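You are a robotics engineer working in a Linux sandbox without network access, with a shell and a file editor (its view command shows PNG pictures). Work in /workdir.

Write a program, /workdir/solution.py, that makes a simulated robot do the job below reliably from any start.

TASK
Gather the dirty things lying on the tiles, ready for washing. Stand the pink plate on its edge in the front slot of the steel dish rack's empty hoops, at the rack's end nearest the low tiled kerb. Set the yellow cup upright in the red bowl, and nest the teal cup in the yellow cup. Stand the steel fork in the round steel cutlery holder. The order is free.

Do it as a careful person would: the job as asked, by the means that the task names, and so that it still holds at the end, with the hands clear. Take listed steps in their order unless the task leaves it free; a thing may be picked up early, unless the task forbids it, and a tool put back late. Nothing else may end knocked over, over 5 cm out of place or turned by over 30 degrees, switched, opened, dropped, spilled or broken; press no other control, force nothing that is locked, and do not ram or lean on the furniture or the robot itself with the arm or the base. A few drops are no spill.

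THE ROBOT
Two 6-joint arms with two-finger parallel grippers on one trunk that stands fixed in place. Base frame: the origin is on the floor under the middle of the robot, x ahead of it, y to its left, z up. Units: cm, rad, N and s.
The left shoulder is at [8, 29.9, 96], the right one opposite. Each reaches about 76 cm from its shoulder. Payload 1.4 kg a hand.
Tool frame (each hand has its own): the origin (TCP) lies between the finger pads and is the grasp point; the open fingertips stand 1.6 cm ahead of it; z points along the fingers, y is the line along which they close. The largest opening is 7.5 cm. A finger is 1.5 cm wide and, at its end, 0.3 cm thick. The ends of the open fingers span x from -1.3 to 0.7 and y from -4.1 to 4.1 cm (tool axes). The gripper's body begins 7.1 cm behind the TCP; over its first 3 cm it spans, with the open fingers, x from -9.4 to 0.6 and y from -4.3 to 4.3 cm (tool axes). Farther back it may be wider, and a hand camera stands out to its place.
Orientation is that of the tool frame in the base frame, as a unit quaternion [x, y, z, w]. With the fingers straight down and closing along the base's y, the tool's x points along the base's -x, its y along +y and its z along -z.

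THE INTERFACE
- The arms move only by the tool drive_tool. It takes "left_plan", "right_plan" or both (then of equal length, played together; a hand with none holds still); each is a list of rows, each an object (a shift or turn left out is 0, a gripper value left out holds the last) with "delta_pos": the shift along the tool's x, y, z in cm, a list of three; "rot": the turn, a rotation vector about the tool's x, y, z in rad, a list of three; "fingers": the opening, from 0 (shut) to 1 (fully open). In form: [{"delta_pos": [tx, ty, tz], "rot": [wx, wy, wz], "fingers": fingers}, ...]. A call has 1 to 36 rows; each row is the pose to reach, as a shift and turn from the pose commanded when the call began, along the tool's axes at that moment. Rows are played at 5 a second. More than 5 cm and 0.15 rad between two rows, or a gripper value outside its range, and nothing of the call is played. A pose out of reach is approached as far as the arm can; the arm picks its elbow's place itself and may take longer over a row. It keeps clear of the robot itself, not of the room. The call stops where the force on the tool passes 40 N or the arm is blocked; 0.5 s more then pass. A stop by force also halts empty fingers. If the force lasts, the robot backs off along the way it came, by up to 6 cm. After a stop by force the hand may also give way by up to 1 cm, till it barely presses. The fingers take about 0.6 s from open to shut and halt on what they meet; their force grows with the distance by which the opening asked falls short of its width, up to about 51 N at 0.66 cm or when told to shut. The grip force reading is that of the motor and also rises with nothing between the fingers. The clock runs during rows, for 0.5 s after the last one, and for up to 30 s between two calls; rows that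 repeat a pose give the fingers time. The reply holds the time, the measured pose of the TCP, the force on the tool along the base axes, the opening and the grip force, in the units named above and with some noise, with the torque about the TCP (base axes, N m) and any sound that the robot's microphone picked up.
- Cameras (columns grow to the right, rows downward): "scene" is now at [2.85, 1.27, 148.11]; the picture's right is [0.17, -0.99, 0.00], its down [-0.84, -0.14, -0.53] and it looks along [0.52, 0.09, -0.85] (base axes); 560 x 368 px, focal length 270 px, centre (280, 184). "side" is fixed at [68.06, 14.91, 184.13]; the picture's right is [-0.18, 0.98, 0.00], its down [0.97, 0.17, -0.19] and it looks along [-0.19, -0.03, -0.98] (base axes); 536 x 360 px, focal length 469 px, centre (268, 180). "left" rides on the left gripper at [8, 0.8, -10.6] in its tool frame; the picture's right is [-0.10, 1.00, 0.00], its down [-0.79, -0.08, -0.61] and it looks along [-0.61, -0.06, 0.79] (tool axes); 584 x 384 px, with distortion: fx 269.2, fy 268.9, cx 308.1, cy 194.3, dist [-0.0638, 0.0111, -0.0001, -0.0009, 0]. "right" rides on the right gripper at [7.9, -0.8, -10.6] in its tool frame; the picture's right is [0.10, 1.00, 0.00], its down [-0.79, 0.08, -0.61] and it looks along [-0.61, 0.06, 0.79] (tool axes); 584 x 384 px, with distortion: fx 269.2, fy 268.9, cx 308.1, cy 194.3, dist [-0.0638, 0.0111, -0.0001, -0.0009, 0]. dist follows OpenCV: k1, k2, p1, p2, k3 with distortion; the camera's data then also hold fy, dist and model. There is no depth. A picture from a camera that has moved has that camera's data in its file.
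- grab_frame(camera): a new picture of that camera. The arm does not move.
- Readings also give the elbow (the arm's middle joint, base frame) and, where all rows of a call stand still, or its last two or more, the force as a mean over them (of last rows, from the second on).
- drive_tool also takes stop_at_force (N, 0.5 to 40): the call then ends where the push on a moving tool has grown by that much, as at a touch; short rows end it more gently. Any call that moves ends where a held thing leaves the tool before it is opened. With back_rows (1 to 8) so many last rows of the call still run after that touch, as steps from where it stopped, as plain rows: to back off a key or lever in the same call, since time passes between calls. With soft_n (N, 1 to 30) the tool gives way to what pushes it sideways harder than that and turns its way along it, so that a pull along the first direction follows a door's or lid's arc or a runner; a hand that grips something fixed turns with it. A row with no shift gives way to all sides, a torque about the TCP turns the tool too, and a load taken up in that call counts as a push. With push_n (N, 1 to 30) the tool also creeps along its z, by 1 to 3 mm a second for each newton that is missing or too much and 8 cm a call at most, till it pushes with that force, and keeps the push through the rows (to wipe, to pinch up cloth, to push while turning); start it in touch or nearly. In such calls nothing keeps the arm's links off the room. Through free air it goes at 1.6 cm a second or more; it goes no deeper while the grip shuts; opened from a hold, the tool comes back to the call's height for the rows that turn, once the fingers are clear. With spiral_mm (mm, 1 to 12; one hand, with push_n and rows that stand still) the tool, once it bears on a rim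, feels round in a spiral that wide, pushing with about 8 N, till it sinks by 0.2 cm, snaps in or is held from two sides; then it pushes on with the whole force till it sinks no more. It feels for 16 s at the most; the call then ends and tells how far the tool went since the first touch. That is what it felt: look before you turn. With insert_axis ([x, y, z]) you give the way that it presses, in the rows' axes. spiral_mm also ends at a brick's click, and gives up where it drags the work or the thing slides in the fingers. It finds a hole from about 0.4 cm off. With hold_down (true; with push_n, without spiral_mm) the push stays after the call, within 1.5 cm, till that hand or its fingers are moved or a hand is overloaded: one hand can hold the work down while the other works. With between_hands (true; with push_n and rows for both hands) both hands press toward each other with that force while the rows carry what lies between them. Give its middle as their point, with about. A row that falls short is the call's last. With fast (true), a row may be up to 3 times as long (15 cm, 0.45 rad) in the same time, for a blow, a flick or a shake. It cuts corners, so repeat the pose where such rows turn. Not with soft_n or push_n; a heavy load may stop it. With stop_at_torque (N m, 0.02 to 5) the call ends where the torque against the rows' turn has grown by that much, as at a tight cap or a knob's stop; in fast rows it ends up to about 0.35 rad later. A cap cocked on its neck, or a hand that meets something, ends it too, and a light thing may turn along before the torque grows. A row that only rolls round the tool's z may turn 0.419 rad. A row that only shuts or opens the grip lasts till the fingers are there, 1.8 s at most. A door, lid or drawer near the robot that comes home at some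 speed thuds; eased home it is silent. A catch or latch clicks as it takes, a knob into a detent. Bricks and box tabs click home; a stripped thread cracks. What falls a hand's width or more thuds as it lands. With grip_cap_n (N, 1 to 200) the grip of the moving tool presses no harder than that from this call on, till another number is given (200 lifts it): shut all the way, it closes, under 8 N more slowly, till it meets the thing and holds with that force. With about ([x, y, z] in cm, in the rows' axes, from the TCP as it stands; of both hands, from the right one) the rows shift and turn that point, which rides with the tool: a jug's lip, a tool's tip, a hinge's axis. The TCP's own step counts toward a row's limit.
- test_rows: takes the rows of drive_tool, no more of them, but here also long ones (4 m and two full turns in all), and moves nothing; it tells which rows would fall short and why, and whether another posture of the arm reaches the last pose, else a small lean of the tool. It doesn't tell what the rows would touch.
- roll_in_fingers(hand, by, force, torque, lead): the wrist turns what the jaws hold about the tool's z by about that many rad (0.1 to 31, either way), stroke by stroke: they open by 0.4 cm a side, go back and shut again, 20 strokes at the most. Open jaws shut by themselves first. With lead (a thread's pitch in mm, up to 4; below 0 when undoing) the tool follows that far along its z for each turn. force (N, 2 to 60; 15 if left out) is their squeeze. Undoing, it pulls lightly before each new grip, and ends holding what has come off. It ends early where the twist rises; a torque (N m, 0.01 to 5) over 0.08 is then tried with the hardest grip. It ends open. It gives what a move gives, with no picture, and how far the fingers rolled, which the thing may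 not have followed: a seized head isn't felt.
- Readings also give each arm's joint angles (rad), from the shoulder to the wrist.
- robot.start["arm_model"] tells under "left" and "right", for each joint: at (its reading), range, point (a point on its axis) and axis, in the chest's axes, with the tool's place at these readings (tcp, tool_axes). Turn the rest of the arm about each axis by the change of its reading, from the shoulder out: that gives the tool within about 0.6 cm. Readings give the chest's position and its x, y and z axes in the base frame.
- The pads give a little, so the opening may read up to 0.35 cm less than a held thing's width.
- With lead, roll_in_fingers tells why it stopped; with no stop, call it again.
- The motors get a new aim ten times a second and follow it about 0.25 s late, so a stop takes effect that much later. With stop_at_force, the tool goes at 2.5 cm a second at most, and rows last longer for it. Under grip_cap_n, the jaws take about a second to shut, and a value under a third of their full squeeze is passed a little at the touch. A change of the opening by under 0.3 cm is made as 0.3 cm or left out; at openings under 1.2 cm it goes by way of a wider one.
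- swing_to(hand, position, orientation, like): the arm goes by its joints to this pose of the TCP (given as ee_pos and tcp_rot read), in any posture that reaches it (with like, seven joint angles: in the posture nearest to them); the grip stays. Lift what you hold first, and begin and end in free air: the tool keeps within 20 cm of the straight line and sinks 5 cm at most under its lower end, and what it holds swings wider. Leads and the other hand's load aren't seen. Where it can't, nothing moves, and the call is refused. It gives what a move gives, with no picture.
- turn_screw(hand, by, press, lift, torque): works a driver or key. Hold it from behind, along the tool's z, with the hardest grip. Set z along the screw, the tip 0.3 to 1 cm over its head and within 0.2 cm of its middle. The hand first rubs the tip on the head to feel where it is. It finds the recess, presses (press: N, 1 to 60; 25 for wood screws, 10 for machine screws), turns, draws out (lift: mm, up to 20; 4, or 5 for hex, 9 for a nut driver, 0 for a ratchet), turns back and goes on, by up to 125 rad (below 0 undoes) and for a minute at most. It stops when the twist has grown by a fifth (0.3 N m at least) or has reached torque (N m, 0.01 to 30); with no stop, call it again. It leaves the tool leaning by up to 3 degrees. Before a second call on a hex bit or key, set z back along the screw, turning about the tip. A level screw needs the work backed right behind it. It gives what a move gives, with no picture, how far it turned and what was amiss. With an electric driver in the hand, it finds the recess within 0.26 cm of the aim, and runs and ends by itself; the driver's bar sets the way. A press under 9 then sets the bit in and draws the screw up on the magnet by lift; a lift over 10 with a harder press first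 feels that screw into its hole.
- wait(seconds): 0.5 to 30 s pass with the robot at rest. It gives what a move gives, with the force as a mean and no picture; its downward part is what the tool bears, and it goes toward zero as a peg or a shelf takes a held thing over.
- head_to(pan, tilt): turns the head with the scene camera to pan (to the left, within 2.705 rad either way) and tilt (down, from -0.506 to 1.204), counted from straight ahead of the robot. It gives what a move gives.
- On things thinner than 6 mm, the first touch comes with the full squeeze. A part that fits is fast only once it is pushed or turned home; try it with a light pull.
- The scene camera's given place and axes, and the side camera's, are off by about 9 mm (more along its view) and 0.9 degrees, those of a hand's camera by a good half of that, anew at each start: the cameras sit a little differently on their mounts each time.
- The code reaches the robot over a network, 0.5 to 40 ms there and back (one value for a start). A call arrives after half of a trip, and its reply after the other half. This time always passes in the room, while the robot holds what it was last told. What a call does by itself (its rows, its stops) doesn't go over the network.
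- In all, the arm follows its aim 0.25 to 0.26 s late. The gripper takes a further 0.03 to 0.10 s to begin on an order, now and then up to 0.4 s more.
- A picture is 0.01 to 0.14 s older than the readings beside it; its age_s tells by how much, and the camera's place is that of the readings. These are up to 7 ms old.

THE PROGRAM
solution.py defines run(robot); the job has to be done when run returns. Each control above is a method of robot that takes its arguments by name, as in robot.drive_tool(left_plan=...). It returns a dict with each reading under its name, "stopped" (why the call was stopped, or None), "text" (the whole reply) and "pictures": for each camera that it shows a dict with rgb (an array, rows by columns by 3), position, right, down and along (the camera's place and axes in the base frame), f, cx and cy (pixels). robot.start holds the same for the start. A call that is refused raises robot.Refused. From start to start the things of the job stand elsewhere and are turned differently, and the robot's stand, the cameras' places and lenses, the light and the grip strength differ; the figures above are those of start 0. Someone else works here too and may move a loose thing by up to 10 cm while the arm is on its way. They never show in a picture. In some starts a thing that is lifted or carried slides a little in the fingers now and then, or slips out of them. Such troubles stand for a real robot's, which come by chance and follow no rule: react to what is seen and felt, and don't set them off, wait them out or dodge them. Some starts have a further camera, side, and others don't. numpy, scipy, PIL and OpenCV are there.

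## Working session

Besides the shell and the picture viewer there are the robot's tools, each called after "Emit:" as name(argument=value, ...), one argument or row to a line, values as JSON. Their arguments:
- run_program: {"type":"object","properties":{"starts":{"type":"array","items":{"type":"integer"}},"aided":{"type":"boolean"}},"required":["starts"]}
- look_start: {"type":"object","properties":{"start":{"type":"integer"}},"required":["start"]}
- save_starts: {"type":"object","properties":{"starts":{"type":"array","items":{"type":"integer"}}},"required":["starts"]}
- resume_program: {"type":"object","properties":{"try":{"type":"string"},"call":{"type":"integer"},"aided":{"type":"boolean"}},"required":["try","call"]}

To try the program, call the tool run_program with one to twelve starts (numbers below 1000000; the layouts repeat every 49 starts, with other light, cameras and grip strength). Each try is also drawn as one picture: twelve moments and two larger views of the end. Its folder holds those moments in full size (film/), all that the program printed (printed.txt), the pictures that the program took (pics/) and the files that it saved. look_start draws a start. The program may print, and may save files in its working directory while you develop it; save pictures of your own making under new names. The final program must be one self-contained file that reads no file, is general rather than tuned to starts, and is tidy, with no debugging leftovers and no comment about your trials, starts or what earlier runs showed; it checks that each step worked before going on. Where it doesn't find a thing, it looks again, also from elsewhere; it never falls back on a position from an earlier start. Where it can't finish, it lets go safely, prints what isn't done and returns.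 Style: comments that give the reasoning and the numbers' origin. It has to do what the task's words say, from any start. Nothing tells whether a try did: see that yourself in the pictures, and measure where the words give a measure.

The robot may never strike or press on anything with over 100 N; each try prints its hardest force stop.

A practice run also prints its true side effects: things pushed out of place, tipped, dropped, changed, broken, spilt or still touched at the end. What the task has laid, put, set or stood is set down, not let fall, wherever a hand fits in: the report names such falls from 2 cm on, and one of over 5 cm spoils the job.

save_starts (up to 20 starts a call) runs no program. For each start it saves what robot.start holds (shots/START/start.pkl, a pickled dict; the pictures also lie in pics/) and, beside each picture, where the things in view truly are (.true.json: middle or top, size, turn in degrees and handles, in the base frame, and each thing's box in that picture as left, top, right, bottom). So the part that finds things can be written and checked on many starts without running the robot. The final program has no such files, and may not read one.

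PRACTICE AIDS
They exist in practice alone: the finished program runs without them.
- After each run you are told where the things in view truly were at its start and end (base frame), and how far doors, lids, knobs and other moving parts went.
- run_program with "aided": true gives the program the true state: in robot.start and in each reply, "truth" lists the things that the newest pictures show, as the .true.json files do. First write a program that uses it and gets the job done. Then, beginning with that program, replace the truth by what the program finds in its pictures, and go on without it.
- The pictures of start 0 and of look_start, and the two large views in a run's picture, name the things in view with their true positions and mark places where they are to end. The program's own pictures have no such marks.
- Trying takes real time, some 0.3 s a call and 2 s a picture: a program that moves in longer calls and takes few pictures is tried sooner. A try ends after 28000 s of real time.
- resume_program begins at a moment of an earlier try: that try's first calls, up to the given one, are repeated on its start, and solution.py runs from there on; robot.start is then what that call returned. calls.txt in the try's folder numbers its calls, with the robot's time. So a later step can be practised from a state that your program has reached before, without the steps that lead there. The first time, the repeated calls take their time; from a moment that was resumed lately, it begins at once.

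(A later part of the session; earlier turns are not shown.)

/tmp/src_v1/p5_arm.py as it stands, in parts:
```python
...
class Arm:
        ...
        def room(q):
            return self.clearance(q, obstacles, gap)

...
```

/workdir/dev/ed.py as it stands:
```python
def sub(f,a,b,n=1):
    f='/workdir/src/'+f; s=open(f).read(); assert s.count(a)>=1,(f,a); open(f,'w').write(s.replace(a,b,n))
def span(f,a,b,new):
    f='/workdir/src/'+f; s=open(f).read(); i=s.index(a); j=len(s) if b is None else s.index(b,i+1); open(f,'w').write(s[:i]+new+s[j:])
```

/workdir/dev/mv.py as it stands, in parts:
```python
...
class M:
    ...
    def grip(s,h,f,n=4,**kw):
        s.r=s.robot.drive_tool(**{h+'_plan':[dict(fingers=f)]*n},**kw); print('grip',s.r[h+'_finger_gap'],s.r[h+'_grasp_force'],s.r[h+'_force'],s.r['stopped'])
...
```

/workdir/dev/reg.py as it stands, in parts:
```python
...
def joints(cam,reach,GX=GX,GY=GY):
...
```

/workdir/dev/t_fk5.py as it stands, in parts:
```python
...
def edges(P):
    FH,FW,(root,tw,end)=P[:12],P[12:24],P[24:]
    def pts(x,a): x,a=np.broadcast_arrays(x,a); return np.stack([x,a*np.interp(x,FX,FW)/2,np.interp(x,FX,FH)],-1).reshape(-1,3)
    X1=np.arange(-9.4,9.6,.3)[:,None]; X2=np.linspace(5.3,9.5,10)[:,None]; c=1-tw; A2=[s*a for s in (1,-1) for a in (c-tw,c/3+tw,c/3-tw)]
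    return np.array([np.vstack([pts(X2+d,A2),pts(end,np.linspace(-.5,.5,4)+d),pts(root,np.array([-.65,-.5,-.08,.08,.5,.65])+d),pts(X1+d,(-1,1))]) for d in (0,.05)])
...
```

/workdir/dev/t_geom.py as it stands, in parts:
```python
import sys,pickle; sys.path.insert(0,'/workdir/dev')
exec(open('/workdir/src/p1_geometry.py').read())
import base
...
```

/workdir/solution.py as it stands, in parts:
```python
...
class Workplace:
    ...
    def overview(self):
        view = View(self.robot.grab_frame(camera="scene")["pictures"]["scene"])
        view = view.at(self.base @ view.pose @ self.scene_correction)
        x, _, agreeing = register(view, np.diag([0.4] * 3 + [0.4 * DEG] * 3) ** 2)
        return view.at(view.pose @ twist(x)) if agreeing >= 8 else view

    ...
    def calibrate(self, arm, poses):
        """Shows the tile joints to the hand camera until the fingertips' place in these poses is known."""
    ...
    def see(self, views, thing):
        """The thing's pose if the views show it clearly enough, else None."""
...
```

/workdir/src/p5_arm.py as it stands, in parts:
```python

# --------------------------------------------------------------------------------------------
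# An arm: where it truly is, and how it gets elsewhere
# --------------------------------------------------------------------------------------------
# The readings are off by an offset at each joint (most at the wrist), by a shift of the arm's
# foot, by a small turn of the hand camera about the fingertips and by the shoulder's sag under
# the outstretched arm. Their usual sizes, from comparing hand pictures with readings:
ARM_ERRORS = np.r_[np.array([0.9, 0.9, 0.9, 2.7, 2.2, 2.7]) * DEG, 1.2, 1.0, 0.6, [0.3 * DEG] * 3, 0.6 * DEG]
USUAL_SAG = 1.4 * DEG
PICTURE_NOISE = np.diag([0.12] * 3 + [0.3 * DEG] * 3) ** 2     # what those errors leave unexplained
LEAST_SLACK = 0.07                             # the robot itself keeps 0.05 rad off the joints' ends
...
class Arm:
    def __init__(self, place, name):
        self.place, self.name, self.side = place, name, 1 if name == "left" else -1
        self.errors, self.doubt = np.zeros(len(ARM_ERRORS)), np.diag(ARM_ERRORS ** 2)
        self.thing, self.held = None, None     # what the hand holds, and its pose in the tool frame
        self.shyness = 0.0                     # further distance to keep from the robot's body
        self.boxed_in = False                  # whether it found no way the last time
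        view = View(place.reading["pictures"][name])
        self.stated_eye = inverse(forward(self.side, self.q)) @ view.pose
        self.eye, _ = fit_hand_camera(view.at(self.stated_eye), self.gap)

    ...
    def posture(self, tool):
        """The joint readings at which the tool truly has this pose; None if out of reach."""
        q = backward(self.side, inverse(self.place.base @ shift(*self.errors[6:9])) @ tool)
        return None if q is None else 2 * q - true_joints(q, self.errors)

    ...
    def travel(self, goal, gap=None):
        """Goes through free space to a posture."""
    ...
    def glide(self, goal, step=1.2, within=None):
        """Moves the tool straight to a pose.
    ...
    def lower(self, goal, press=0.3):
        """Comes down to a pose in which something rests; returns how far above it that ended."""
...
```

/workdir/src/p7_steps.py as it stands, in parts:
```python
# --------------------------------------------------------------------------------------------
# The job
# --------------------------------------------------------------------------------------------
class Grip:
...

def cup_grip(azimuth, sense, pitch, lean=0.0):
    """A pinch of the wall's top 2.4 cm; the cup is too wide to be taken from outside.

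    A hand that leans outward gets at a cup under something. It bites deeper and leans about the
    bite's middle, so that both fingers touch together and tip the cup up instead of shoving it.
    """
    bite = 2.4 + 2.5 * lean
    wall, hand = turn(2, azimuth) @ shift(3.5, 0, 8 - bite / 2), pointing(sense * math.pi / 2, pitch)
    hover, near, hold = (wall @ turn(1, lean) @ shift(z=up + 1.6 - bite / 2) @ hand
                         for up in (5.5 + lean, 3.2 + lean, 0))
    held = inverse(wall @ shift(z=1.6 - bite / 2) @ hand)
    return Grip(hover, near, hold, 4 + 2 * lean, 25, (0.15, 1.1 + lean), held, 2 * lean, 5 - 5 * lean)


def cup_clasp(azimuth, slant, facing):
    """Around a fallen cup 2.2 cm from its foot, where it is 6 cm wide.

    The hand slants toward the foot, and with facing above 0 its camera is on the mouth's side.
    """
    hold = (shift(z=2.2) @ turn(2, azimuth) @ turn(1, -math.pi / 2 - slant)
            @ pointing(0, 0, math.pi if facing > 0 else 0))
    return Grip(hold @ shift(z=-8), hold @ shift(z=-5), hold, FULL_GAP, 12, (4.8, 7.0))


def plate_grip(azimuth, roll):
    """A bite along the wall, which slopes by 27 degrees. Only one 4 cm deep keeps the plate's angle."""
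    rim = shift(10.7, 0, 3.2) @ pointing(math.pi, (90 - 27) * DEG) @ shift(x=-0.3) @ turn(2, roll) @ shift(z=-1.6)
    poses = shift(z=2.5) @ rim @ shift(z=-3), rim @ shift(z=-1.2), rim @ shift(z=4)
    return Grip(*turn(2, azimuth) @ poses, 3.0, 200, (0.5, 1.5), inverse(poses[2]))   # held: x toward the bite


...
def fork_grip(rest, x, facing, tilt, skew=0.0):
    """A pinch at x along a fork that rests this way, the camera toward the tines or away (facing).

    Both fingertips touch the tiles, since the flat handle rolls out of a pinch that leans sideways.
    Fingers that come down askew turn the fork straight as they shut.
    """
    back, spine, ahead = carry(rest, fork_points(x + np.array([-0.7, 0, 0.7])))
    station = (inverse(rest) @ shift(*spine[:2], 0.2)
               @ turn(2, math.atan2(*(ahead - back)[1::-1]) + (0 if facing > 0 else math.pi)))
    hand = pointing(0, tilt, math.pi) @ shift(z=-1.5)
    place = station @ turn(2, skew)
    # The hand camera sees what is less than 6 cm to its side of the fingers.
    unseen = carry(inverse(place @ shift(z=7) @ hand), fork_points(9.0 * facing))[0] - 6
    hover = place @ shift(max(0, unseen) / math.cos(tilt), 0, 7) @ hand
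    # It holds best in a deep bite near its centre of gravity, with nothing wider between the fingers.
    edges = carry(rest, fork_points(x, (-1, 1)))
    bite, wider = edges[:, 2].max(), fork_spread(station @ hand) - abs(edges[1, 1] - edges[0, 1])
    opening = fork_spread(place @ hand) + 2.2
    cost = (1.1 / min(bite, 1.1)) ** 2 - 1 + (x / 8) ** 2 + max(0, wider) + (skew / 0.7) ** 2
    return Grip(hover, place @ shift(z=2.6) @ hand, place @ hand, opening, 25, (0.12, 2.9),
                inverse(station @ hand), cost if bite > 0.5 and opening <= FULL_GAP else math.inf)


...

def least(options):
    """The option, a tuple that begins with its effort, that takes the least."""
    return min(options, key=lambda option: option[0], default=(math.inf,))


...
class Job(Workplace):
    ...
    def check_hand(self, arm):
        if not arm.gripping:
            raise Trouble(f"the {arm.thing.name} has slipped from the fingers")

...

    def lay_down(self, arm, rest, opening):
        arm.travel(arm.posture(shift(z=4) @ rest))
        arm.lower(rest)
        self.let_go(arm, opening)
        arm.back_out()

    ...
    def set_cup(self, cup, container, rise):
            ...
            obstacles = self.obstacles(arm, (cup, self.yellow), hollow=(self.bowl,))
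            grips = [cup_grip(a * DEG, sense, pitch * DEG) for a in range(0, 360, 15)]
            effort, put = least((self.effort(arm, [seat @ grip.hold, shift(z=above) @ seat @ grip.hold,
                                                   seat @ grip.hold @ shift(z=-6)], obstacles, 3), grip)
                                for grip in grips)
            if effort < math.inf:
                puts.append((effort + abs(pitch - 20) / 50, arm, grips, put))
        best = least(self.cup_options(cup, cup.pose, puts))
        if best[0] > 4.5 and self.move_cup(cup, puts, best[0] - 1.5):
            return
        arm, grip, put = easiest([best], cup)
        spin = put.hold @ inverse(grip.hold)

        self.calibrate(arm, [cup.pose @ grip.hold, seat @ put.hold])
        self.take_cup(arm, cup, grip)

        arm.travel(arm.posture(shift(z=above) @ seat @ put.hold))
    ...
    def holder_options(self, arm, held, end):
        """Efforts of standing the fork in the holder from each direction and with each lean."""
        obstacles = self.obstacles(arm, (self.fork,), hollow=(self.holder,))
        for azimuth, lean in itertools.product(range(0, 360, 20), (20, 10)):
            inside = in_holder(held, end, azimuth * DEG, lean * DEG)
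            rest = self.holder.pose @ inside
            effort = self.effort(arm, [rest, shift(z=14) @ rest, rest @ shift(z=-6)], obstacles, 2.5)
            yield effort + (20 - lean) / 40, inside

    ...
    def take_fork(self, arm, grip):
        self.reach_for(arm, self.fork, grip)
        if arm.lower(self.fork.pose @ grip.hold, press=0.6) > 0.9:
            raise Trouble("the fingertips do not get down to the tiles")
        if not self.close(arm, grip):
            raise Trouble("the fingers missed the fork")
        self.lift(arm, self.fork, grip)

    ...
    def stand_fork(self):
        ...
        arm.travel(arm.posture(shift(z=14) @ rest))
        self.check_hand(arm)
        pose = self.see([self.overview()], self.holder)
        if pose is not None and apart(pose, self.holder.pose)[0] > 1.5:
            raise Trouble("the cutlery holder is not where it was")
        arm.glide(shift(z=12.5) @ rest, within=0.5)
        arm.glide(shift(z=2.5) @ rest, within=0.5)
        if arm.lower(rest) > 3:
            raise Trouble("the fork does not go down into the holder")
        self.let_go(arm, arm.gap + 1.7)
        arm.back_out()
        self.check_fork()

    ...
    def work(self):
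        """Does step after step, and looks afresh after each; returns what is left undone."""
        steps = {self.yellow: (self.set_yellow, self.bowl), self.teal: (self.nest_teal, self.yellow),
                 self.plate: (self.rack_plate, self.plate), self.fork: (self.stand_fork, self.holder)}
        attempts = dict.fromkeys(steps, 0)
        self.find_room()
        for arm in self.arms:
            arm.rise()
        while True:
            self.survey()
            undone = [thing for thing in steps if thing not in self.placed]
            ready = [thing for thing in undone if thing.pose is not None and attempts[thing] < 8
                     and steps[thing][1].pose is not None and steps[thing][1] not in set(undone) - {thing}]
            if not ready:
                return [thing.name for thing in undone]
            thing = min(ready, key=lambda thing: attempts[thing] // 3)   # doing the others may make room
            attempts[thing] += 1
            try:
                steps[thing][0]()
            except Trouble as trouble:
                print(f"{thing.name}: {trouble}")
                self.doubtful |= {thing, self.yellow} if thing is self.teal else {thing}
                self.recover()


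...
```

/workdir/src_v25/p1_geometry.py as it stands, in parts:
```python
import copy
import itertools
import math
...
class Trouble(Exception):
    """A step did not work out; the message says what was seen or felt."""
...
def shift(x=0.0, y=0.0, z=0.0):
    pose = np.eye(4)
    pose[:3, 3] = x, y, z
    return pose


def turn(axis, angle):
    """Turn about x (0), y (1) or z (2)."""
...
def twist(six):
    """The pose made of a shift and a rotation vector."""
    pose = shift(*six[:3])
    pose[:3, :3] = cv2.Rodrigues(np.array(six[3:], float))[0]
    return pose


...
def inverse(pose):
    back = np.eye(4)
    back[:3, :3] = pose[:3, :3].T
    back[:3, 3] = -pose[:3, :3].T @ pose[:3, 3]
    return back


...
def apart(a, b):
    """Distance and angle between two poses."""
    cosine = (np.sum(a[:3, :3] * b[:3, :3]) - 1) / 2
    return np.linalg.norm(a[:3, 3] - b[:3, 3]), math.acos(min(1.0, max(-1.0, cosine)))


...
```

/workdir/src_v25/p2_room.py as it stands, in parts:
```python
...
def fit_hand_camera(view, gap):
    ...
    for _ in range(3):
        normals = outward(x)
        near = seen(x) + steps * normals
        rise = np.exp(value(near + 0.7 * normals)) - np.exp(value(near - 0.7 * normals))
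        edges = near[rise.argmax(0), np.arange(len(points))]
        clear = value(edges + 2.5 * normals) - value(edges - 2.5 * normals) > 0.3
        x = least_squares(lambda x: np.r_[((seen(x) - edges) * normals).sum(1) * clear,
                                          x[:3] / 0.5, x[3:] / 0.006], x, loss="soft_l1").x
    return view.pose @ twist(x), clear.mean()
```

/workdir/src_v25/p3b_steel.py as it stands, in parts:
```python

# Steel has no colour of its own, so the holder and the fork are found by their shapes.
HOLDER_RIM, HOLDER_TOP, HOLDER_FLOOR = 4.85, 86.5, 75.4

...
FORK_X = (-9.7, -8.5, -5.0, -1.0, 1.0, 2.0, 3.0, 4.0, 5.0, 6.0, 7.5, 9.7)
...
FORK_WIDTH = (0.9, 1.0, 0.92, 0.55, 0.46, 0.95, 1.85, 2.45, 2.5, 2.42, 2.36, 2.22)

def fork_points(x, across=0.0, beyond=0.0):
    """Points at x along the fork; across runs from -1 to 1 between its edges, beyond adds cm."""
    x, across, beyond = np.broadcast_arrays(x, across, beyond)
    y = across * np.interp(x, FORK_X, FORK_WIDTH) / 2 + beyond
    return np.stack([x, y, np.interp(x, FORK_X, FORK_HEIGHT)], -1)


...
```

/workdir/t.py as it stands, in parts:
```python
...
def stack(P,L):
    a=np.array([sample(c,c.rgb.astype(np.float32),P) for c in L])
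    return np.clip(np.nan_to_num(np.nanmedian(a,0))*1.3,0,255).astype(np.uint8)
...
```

Emit:
run_program(
  starts=[16,65,114,163,212,28,11],
  aided=true,
)

```text
start 16: the program ran to its end; ended at 20 s after 8 calls; force stops 0; side effects: none; picture: runs/028_start16/film.png
truly, at the start (base frame, cm): pink plate middle [51.0, 40.8, 76.7], turned -100.0 degrees; left front plate slot top [78.7, 35.5, 84.5], turned -86.0 degrees; yellow cup middle [55.1, 20.6, 79.0], turned -86.0 degrees; dirty bowl top [28.4, 34.3, 76.0], turned 7.0 degrees; teal cup middle [33.8, 15.1, 79.0], turned 102.0 degrees; dirty cup top [55.1, 20.6, 75.6], turned -86.0 degrees; fork middle [24.5, 13.0, 76.1], turned 83.0 degrees; spoon holder top [49.9, 8.2, 75.4], turned -86.0 degrees; big wash pot middle [47.3, -29.7, 81.3], turned -99.0 degrees; red bowl middle [28.4, 34.3, 78.2], turned 7.0 degrees; steel wok turner middle [55.8, -25.3, 85.1], turned -154.0 degrees; blue tap lever middle [38.6, -41.2, 120.2], turned to 0.0 degrees (shut 0.0, open 90.0); steel spoon holder middle [49.9, 8.2, 80.8], turned -86.0 degrees
truly, at the end (base frame, cm): pink plate middle [51.0, 40.8, 76.7], turned -100.0 degrees; left front plate slot top [78.7, 35.5, 84.5], turned -86.0 degrees; yellow cup middle [55.1, 20.6, 79.0], turned -86.0 degrees; dirty bowl top [28.4, 34.3, 76.0], turned 7.0 degrees; teal cup middle [33.8, 15.1, 79.0], turned 102.0 degrees; dirty cup top [55.1, 20.6, 75.6], turned -86.0 degrees; fork middle [24.5, 13.0, 76.1], turned 83.0 degrees; spoon holder top [49.9, 8.2, 75.4], turned -86.0 degrees; steel spoon holder middle [49.9, 8.2, 80.8], turned -86.0 degrees; red bowl middle [28.4, 34.3, 78.2], turned 7.0 degrees; blue scouring sponge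 middle [65.0, 3.3, 75.9]; steel wok turner middle [55.8, -25.3, 85.1], turned -154.0 degrees; small white bowl middle [80.3, 9.9, 92.6], turned 15.0 degrees; big wash pot middle [47.3, -29.7, 81.3], turned -99.0 degrees
truly, parts that move: blue tap lever turns from 0 (shut) to 90 (open) degrees: 0 at the start, 0 to 0 on the way, 0 at the end

start 65: the program ran to its end; ended at 20 s after 8 calls; force stops 0; side effects: none; picture: runs/028_start65/film.png
truly, at the start (base frame, cm): pink plate middle [51.0, 40.8, 76.7], turned -100.0 degrees; left front plate slot top [78.7, 35.5, 84.5], turned -86.0 degrees; yellow cup middle [55.1, 20.6, 79.0], turned -86.0 degrees; dirty bowl top [28.4, 34.3, 76.0], turned 7.0 degrees; teal cup middle [33.8, 15.1, 79.0], turned 102.0 degrees; dirty cup top [55.1, 20.6, 75.6], turned -86.0 degrees; fork middle [24.5, 13.0, 76.1], turned 83.0 degrees; spoon holder top [49.9, 8.2, 75.4], turned -86.0 degrees; big wash pot middle [47.3, -29.7, 81.3], turned -99.0 degrees; red bowl middle [28.4, 34.3, 78.2], turned 7.0 degrees; steel wok turner middle [55.8, -25.3, 85.1], turned -154.0 degrees; steel spoon holder middle [49.9, 8.2, 80.8], turned -86.0 degrees
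truly, at the end (base frame, cm): pink plate middle [51.0, 40.8, 76.7], turned -100.0 degrees; left front plate slot top [78.7, 35.5, 84.5], turned -86.0 degrees; yellow cup middle [55.1, 20.6, 79.0], turned -86.0 degrees; dirty bowl top [28.4, 34.3, 76.0], turned 7.0 degrees; teal cup middle [33.8, 15.1, 79.0], turned 102.0 degrees; dirty cup top [55.1, 20.6, 75.6], turned -86.0 degrees; fork middle [24.5, 13.0, 76.1], turned 83.0 degrees; spoon holder top [49.9, 8.2, 75.4], turned -86.0 degrees; steel spoon holder middle [49.9, 8.2, 80.8], turned -86.0 degrees; red bowl middle [28.4, 34.3, 78.2], turned 7.0 degrees; blue scouring sponge middle [65.0, 3.3, 75.9]; steel wok turner middle [55.8, -25.3, 85.1], turned -154.0 degrees; small white bowl middle [80.3, 9.9, 92.6], turned 15.0 degrees; big wash pot middle [47.3, -29.7, 81.3], turned -99.0 degrees; mint green pan middle [79.0, 10.5, 88.8], turned 156.0 degrees

start 114: the program ran to its end; ended at 20 s after 8 calls; force stops 0; side effects: none; picture: runs/028_start114/film.png
truly, at the start (base frame, cm): pink plate middle [51.0, 40.8, 76.7], turned -100.0 degrees; left front plate slot top [78.7, 35.5, 84.5], turned -86.0 degrees; yellow cup middle [55.1, 20.6, 79.0], turned -86.0 degrees; dirty bowl top [28.4, 34.3, 76.0], turned 7.0 degrees; teal cup middle [33.8, 15.1, 79.0], turned 102.0 degrees; dirty cup top [55.1, 20.6, 75.6], turned -86.0 degrees; fork middle [24.5, 13.0, 76.1], turned 83.0 degrees; spoon holder top [49.9, 8.2, 75.4], turned -86.0 degrees; big wash pot middle [47.3, -29.7, 81.3], turned -99.0 degrees; steel wok turner middle [55.8, -25.3, 85.1], turned -154.0 degrees; red bowl middle [28.4, 34.3, 78.2], turned 7.0 degrees; white soap tub middle [49.1, -59.0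, 107.6], turned 22.0 degrees
truly, at the end (base frame, cm): pink plate middle [51.0, 40.8, 76.7], turned -100.0 degrees; left front plate slot top [78.7, 35.5, 84.5], turned -86.0 degrees; yellow cup middle [55.1, 20.6, 79.0], turned -86.0 degrees; dirty bowl top [28.4, 34.3, 76.0], turned 7.0 degrees; teal cup middle [33.8, 15.1, 79.0], turned 102.0 degrees; dirty cup top [55.1, 20.6, 75.6], turned -86.0 degrees; fork middle [24.5, 13.0, 76.1], turned 83.0 degrees; spoon holder top [49.9, 8.2, 75.4], turned -86.0 degrees; steel spoon holder middle [49.9, 8.2, 80.8], turned -86.0 degrees; red bowl middle [28.4, 34.3, 78.2], turned 7.0 degrees; blue scouring sponge middle [65.0, 3.3, 75.9]; steel wok turner middle [55.8, -25.3, 85.1], turned -154.0 degrees; big wash pot middle [47.3, -29.7, 81.3], turned -99.0 degrees

start 163: the program ran to its end; ended at 20 s after 8 calls; force stops 0; side effects: none; picture: runs/028_start163/film.png
truly, at the start (base frame, cm): pink plate middle [51.0, 40.8, 76.7], turned -100.0 degrees; left front plate slot top [78.7, 35.5, 84.5], turned -86.0 degrees; yellow cup middle [55.1, 20.6, 79.0], turned -86.0 degrees; dirty bowl top [28.4, 34.3, 76.0], turned 7.0 degrees; teal cup middle [33.8, 15.1, 79.0], turned 102.0 degrees; dirty cup top [55.1, 20.6, 75.6], turned -86.0 degrees; fork middle [24.5, 13.0, 76.1], turned 83.0 degrees; spoon holder top [49.9, 8.2, 75.4], turned -86.0 degrees; big wash pot middle [47.3, -29.7, 81.3], turned -99.0 degrees; red bowl middle [28.4, 34.3, 78.2], turned 7.0 degrees; steel wok turner middle [55.8, -25.3, 85.1], turned -154.0 degrees; steel spoon holder middle [49.9, 8.2, 80.8], turned -86.0 degrees
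truly, at the end (base frame, cm): pink plate middle [51.0, 40.8, 76.7], turned -100.0 degrees; left front plate slot top [78.7, 35.5, 84.5], turned -86.0 degrees; yellow cup middle [55.1, 20.6, 79.0], turned -86.0 degrees; dirty bowl top [28.4, 34.3, 76.0], turned 7.0 degrees; teal cup middle [33.8, 15.1, 79.0], turned 102.0 degrees; dirty cup top [55.1, 20.6, 75.6], turned -86.0 degrees; fork middle [24.5, 13.0, 76.1], turned 83.0 degrees; spoon holder top [49.9, 8.2, 75.4], turned -86.0 degrees; steel spoon holder middle [49.9, 8.2, 80.8], turned -86.0 degrees; red bowl middle [28.4, 34.3, 78.2], turned 7.0 degrees; blue scouring sponge middle [65.0, 3.3, 75.9]; steel wok turner middle [55.8, -25.3, 85.1], turned -154.0 degrees; big wash pot middle [47.3, -29.7, 81.3], turned -99.0 degrees; small white bowl middle [80.3, 9.9, 92.6], turned 15.0 degrees

start 212: the program ran to its end; ended at 20 s after 8 calls; force stops 0; side effects: none; picture: runs/028_start212/film.png
truly, at the start (base frame, cm): pink plate middle [51.0, 40.8, 76.7], turned -100.0 degrees; left front plate slot top [78.7, 35.5, 84.5], turned -86.0 degrees; yellow cup middle [55.1, 20.6, 79.0], turned -86.0 degrees; dirty bowl top [28.4, 34.3, 76.0], turned 7.0 degrees; teal cup middle [33.8, 15.1, 79.0], turned 102.0 degrees; dirty cup top [55.1, 20.6, 75.6], turned -86.0 degrees; fork middle [24.5, 13.0, 76.1], turned 83.0 degrees; spoon holder top [49.9, 8.2, 75.4], turned -86.0 degrees; big wash pot middle [47.3, -29.7, 81.3], turned -99.0 degrees; red bowl middle [28.4, 34.3, 78.2], turned 7.0 degrees; steel wok turner middle [55.8, -25.3, 85.1], turned -154.0 degrees; steel spoon holder middle [49.9, 8.2, 80.8], turned -86.0 degrees
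truly, at the end (base frame, cm): pink plate middle [51.0, 40.8, 76.7], turned -100.0 degrees; left front plate slot top [78.7, 35.5, 84.5], turned -86.0 degrees; yellow cup middle [55.1, 20.6, 79.0], turned -86.0 degrees; dirty bowl top [28.4, 34.3, 76.0], turned 7.0 degrees; teal cup middle [33.8, 15.1, 79.0], turned 102.0 degrees; dirty cup top [55.1, 20.6, 75.6], turned -86.0 degrees; fork middle [24.5, 13.0, 76.1], turned 83.0 degrees; spoon holder top [49.9, 8.2, 75.4], turned -86.0 degrees; steel spoon holder middle [49.9, 8.2, 80.8], turned -86.0 degrees; red bowl middle [28.4, 34.3, 78.2], turned 7.0 degrees; blue scouring sponge middle [65.0, 3.3, 75.9]; steel wok turner middle [55.8, -25.3, 85.1], turned -154.0 degrees; big wash pot middle [47.3, -29.7, 81.3], turned -99.0 degrees; small white bowl middle [80.3, 9.9, 92.6], turned 15.0 degrees; mint green pan middle [79.0, 10.5, 88.8], turned 156.0 degrees

start 28: the program ran to its end; ended at 21 s after 9 calls; force stops 0; side effects: none; picture: runs/028_start28/film.png
truly, at the start (base frame, cm): pink plate middle [54.7, 26.1, 76.7], turned 164.0 degrees; left front plate slot top [82.3, 18.2, 84.5], turned -93.0 degrees; yellow cup middle [57.1, 6.2, 79.0], turned -93.0 degrees; dirty bowl top [31.1, 23.8, 76.0], turned 177.0 degrees; teal cup middle [45.2, 7.8, 79.0], turned -93.0 degrees; dirty cup top [57.1, 6.2, 75.6], turned -93.0 degrees; fork middle [33.2, -5.1, 76.1], turned 102.0 degrees; spoon holder top [52.1, -4.3, 75.4], turned 2.0 degrees; steel wok turner middle [52.4, -39.4, 85.1], turned -160.0 degrees; big wash pot middle [43.4, -42.8, 81.3], turned -106.0 degrees; steel spoon holder middle [52.1, -4.3, 80.8], turned 2.0 degrees; blue scouring sponge middle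 [64.9, -12.1, 75.9]; red bowl middle [31.1, 23.8, 78.2], turned 177.0 degrees; old pipe offcut middle [74.6, -54.1, 74.8], turned -93.0 degrees
truly, at the end (base frame, cm): pink plate middle [54.7, 26.1, 76.7], turned 164.0 degrees; left front plate slot top [82.3, 18.2, 84.5], turned -93.0 degrees; yellow cup middle [57.1, 6.2, 79.0], turned -93.0 degrees; dirty bowl top [31.1, 23.8, 76.0], turned 177.0 degrees; teal cup middle [45.2, 7.8, 79.0], turned -93.0 degrees; dirty cup top [57.1, 6.2, 75.6], turned -93.0 degrees; fork middle [33.2, -5.1, 76.1], turned 102.0 degrees; spoon holder top [52.1, -4.3, 75.4], turned 2.0 degrees; steel spoon holder middle [52.1, -4.3, 80.8], turned 2.0 degrees; red bowl middle [31.1, 23.8, 78.2], turned 177.0 degrees; blue scouring sponge middle [64.9, -12.1, 75.9]; small white bowl middle [80.9, -7.3, 92.6], turned 8.0 degrees; mint green pan middle [79.7, -6.6, 88.8], turned 150.0 degrees; green plate middle [86.5, 5.0, 90.6], turned 0.0 degrees; small white plate middle [86.5, 6.5, 89.1], turned 1.0 degrees; green bowl middle [86.8, 1.2, 93.5], turned 0.0 degrees

start 11: the program ran to its end; ended at 35 s after 11 calls; force stops 0; side effects: none; picture: runs/028_start11/film.png
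truly, at the start (base frame, cm): pink plate middle [50.5, 29.2, 76.7], turned -88.0 degrees; left front plate slot top [80.3, 23.8, 84.5], turned -88.0 degrees; yellow cup middle [53.5, 9.2, 79.0], turned 4.0 degrees; dirty bowl top [29.1, 28.6, 76.0], turned -168.0 degrees; teal cup middle [40.6, 12.5, 79.0], turned 178.0 degrees; dirty cup top [53.5, 9.2, 75.6], turned 4.0 degrees; fork middle [32.2, -5.3, 76.1], turned -155.0 degrees; spoon holder top [51.2, -5.0, 75.4], turned -168.0 degrees; big wash pot middle [47.2, -40.6, 81.3], turned -101.0 degrees; steel wok turner middle [55.9, -36.4, 85.1], turned -155.0 degrees; steel spoon holder middle [51.2, -5.0, 80.8], turned -168.0 degrees; red bowl middle [29.1, 28.6, 78.2], turned -168.0 degrees; blue scouring sponge middle [65.8, -8.1, 75.9]
truly, at the end (base frame, cm): pink plate middle [50.5, 29.2, 76.7], turned -88.0 degrees; left front plate slot top [80.3, 23.8, 84.5], turned -88.0 degrees; yellow cup middle [53.5, 9.2, 79.0], turned 4.0 degrees; dirty bowl top [29.1, 28.6, 76.0], turned -168.0 degrees; teal cup middle [40.6, 12.5, 79.0], turned 178.0 degrees; dirty cup top [53.5, 9.2, 75.6], turned 4.0 degrees; fork middle [32.2, -5.3, 76.1], turned -155.0 degrees; spoon holder top [51.2, -5.0, 75.4], turned -168.0 degrees; steel spoon holder middle [51.2, -5.0, 80.8], turned -168.0 degrees; blue scouring sponge middle [65.8, -8.1, 75.9]; red bowl middle [29.1, 28.6, 78.2], turned -168.0 degrees; small white bowl middle [81.3, -1.8, 92.6], turned 13.0 degrees; mint green pan middle [80.0, -1.2, 88.8], turned 155.0 degrees; green plate middle [85.7, 11.0, 90.6], turned 5.0 degrees; small white plate middle [85.6, 12.5, 89.1], turned 6.0 degrees; wooden spatula middle [86.4, 6.5, 84.6], turned -174.0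 degrees
```

```bash
cd /workdir/dev && python3 - <<'E'
from ed import *
sub('p1_geometry.py','import copy\n','''"""Gathers the dirty things: the cups into the bowl, the plate into the rack, the fork into the holder.

The tile joints and the rack's hoops fix a frame of the room, and every picture is registered
against the joints. That also corrects the arms, whose readings are some degrees off. Dishes are
found by colour and outline, steel things by their shape. For each step, the grips of both arms are
ranked by how far they stay from obstacles and from the joints' ends; a thing that lies too
awkwardly for any of them is first brought to a better spot. After each step everything is looked
for afresh, which checks the step and takes care of what was moved or has slipped.
"""
import copy
''')
sub('p2_room.py','    return view.pose @ twist(x), clear.mean()','    return view.pose @ twist(x)')
sub('p5_arm.py','self.eye, _ = fit_hand_camera','self.eye = fit_hand_camera')
span('p3b_steel.py','def fork_points','    return np.stack([x, y, np.interp','''def fork_points(x, across=0.0):
    """Points at x along the fork; across runs from -1 to 1 between its edges."""
    x, across = np.broadcast_arrays(x, across)
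    y = across * np.interp(x, FORK_X, FORK_WIDTH) / 2
''')
sub('p3b_steel.py','''# Steel has no colour of its own, so the holder and the fork are found by their shapes.
''','''# --------------------------------------------------------------------------------------------
# Steel has no colour of its own, so the holder and the fork are found by their shapes.
# --------------------------------------------------------------------------------------------
''')
span('p7_steps.py','        rest = self.holder.pose @ inside\n        self.calibrate','            raise Trouble("the fork does not go down','''        down = self.holder.pose @ inside
        self.calibrate(arm, [fork.pose @ grip.hold, down])
        self.take_fork(arm, grip)
        arm.travel(arm.posture(shift(z=OVER_HOLDER) @ down))
        self.check_hand(arm)
        pose = self.see([self.overview()], self.holder)
        if pose is not None and apart(pose, self.holder.pose)[0] > 1.5:
            raise Trouble("the cutlery holder is not where it was")
        arm.glide(shift(z=OVER_HOLDER - 1.5) @ down, within=0.5)
        arm.glide(shift(z=2.5) @ down, within=0.5)
        if arm.lower(down) > 3:
''')
sub('p7_steps.py','''            rest = self.holder.pose @ inside
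            effort = self.effort(arm, [rest, shift(z=14) @ rest, rest @ shift(z=-6)], obstacles, 2.5)''','''            down = self.holder.pose @ inside
            effort = self.effort(arm, [down, shift(z=OVER_HOLDER) @ down, down @ shift(z=-6)], obstacles, 2.5)''')
sub('p7_steps.py','''    def lay_down(self, arm, rest, opening):
        arm.travel(arm.posture(shift(z=4) @ rest))
        arm.lower(rest)''','''    def lay_down(self, arm, down, opening):
        arm.travel(arm.posture(shift(z=4) @ down))
        arm.lower(down)''')
sub('p7_steps.py','best[0] > 4.5','best[0] > AWKWARD',9)
span('p7_steps.py','# The job\n','def cup_grip','''# Grips, and the ways into the things' places
# --------------------------------------------------------------------------------------------
# Squeeze in N: half of the full one for thin things, less around a hollow cup that would give,
# and no cap for the plate, which is held far from its middle.
PINCH, CLASP, FULL_SQUEEZE = 25, 12, 200
OVER_HOLDER = HOLDER_TOP - HOLDER_FLOOR + 2.9  # raised by this, the fork clears the holder's rim


class Grip:
    """Tool poses in a thing's frame: to look at it from, to start the last bit from, to hold it."""

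    def __init__(self, hover, near, hold, opening, force, widths, held=None, cost=0.0, rise=5.0):
        self.hover, self.near, self.hold = hover, near, hold
        self.opening, self.force = opening, force
        self.widths = widths                   # the least and the largest opening of a good hold
        self.held = inverse(hold) if held is None else held      # the thing's pose in the shut hand
        self.cost = cost                       # added to the effort of a less secure grip
        self.rise = rise                       # how far the thing is first lifted straight up


''')
sub('p7_steps.py','4 + 2 * lean, 25,','4 + 2 * lean, PINCH,')
sub('p7_steps.py','FULL_GAP, 12, (4.8','FULL_GAP, CLASP, (4.8')
sub('p7_steps.py','    return Grip(*turn(2, azimuth) @ poses, 3.0, 200, (0.5, 1.5), inverse(poses[2]))   # held: x toward the bite','''    held = inverse(poses[2])                   # in hand, the plate's x points to the bite
    return Grip(*turn(2, azimuth) @ poses, 3.0, FULL_SQUEEZE, (0.5, 1.5), held)''')
sub('p7_steps.py','opening, 25, (0.12','opening, PINCH, (0.12')
sub('p7_steps.py','''def least(options):''','''# --------------------------------------------------------------------------------------------
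# The job
# --------------------------------------------------------------------------------------------
# An effort is 0.6 with ample room and reach, and 3 with half a cm of room. Taking and placing
# together may cost this much before a thing is rather brought to a better spot first:
AWKWARD = 4.5


def least(options):''')
sub('p7_steps.py','''            if not ready:
''','''            if not ready or any(arm.thing for arm in self.arms):
''')
E
cd ..; dev/build.sh; awk 'length>120{print FILENAME": "FNR": "length}' src/*.py; python3 -m pyflakes solution.py 2>&1 | head; dev/build.sh dev/dbg.py
```

```text
2026 solution.py
python3.13: No module named pyflakes
2108 solution.py
```

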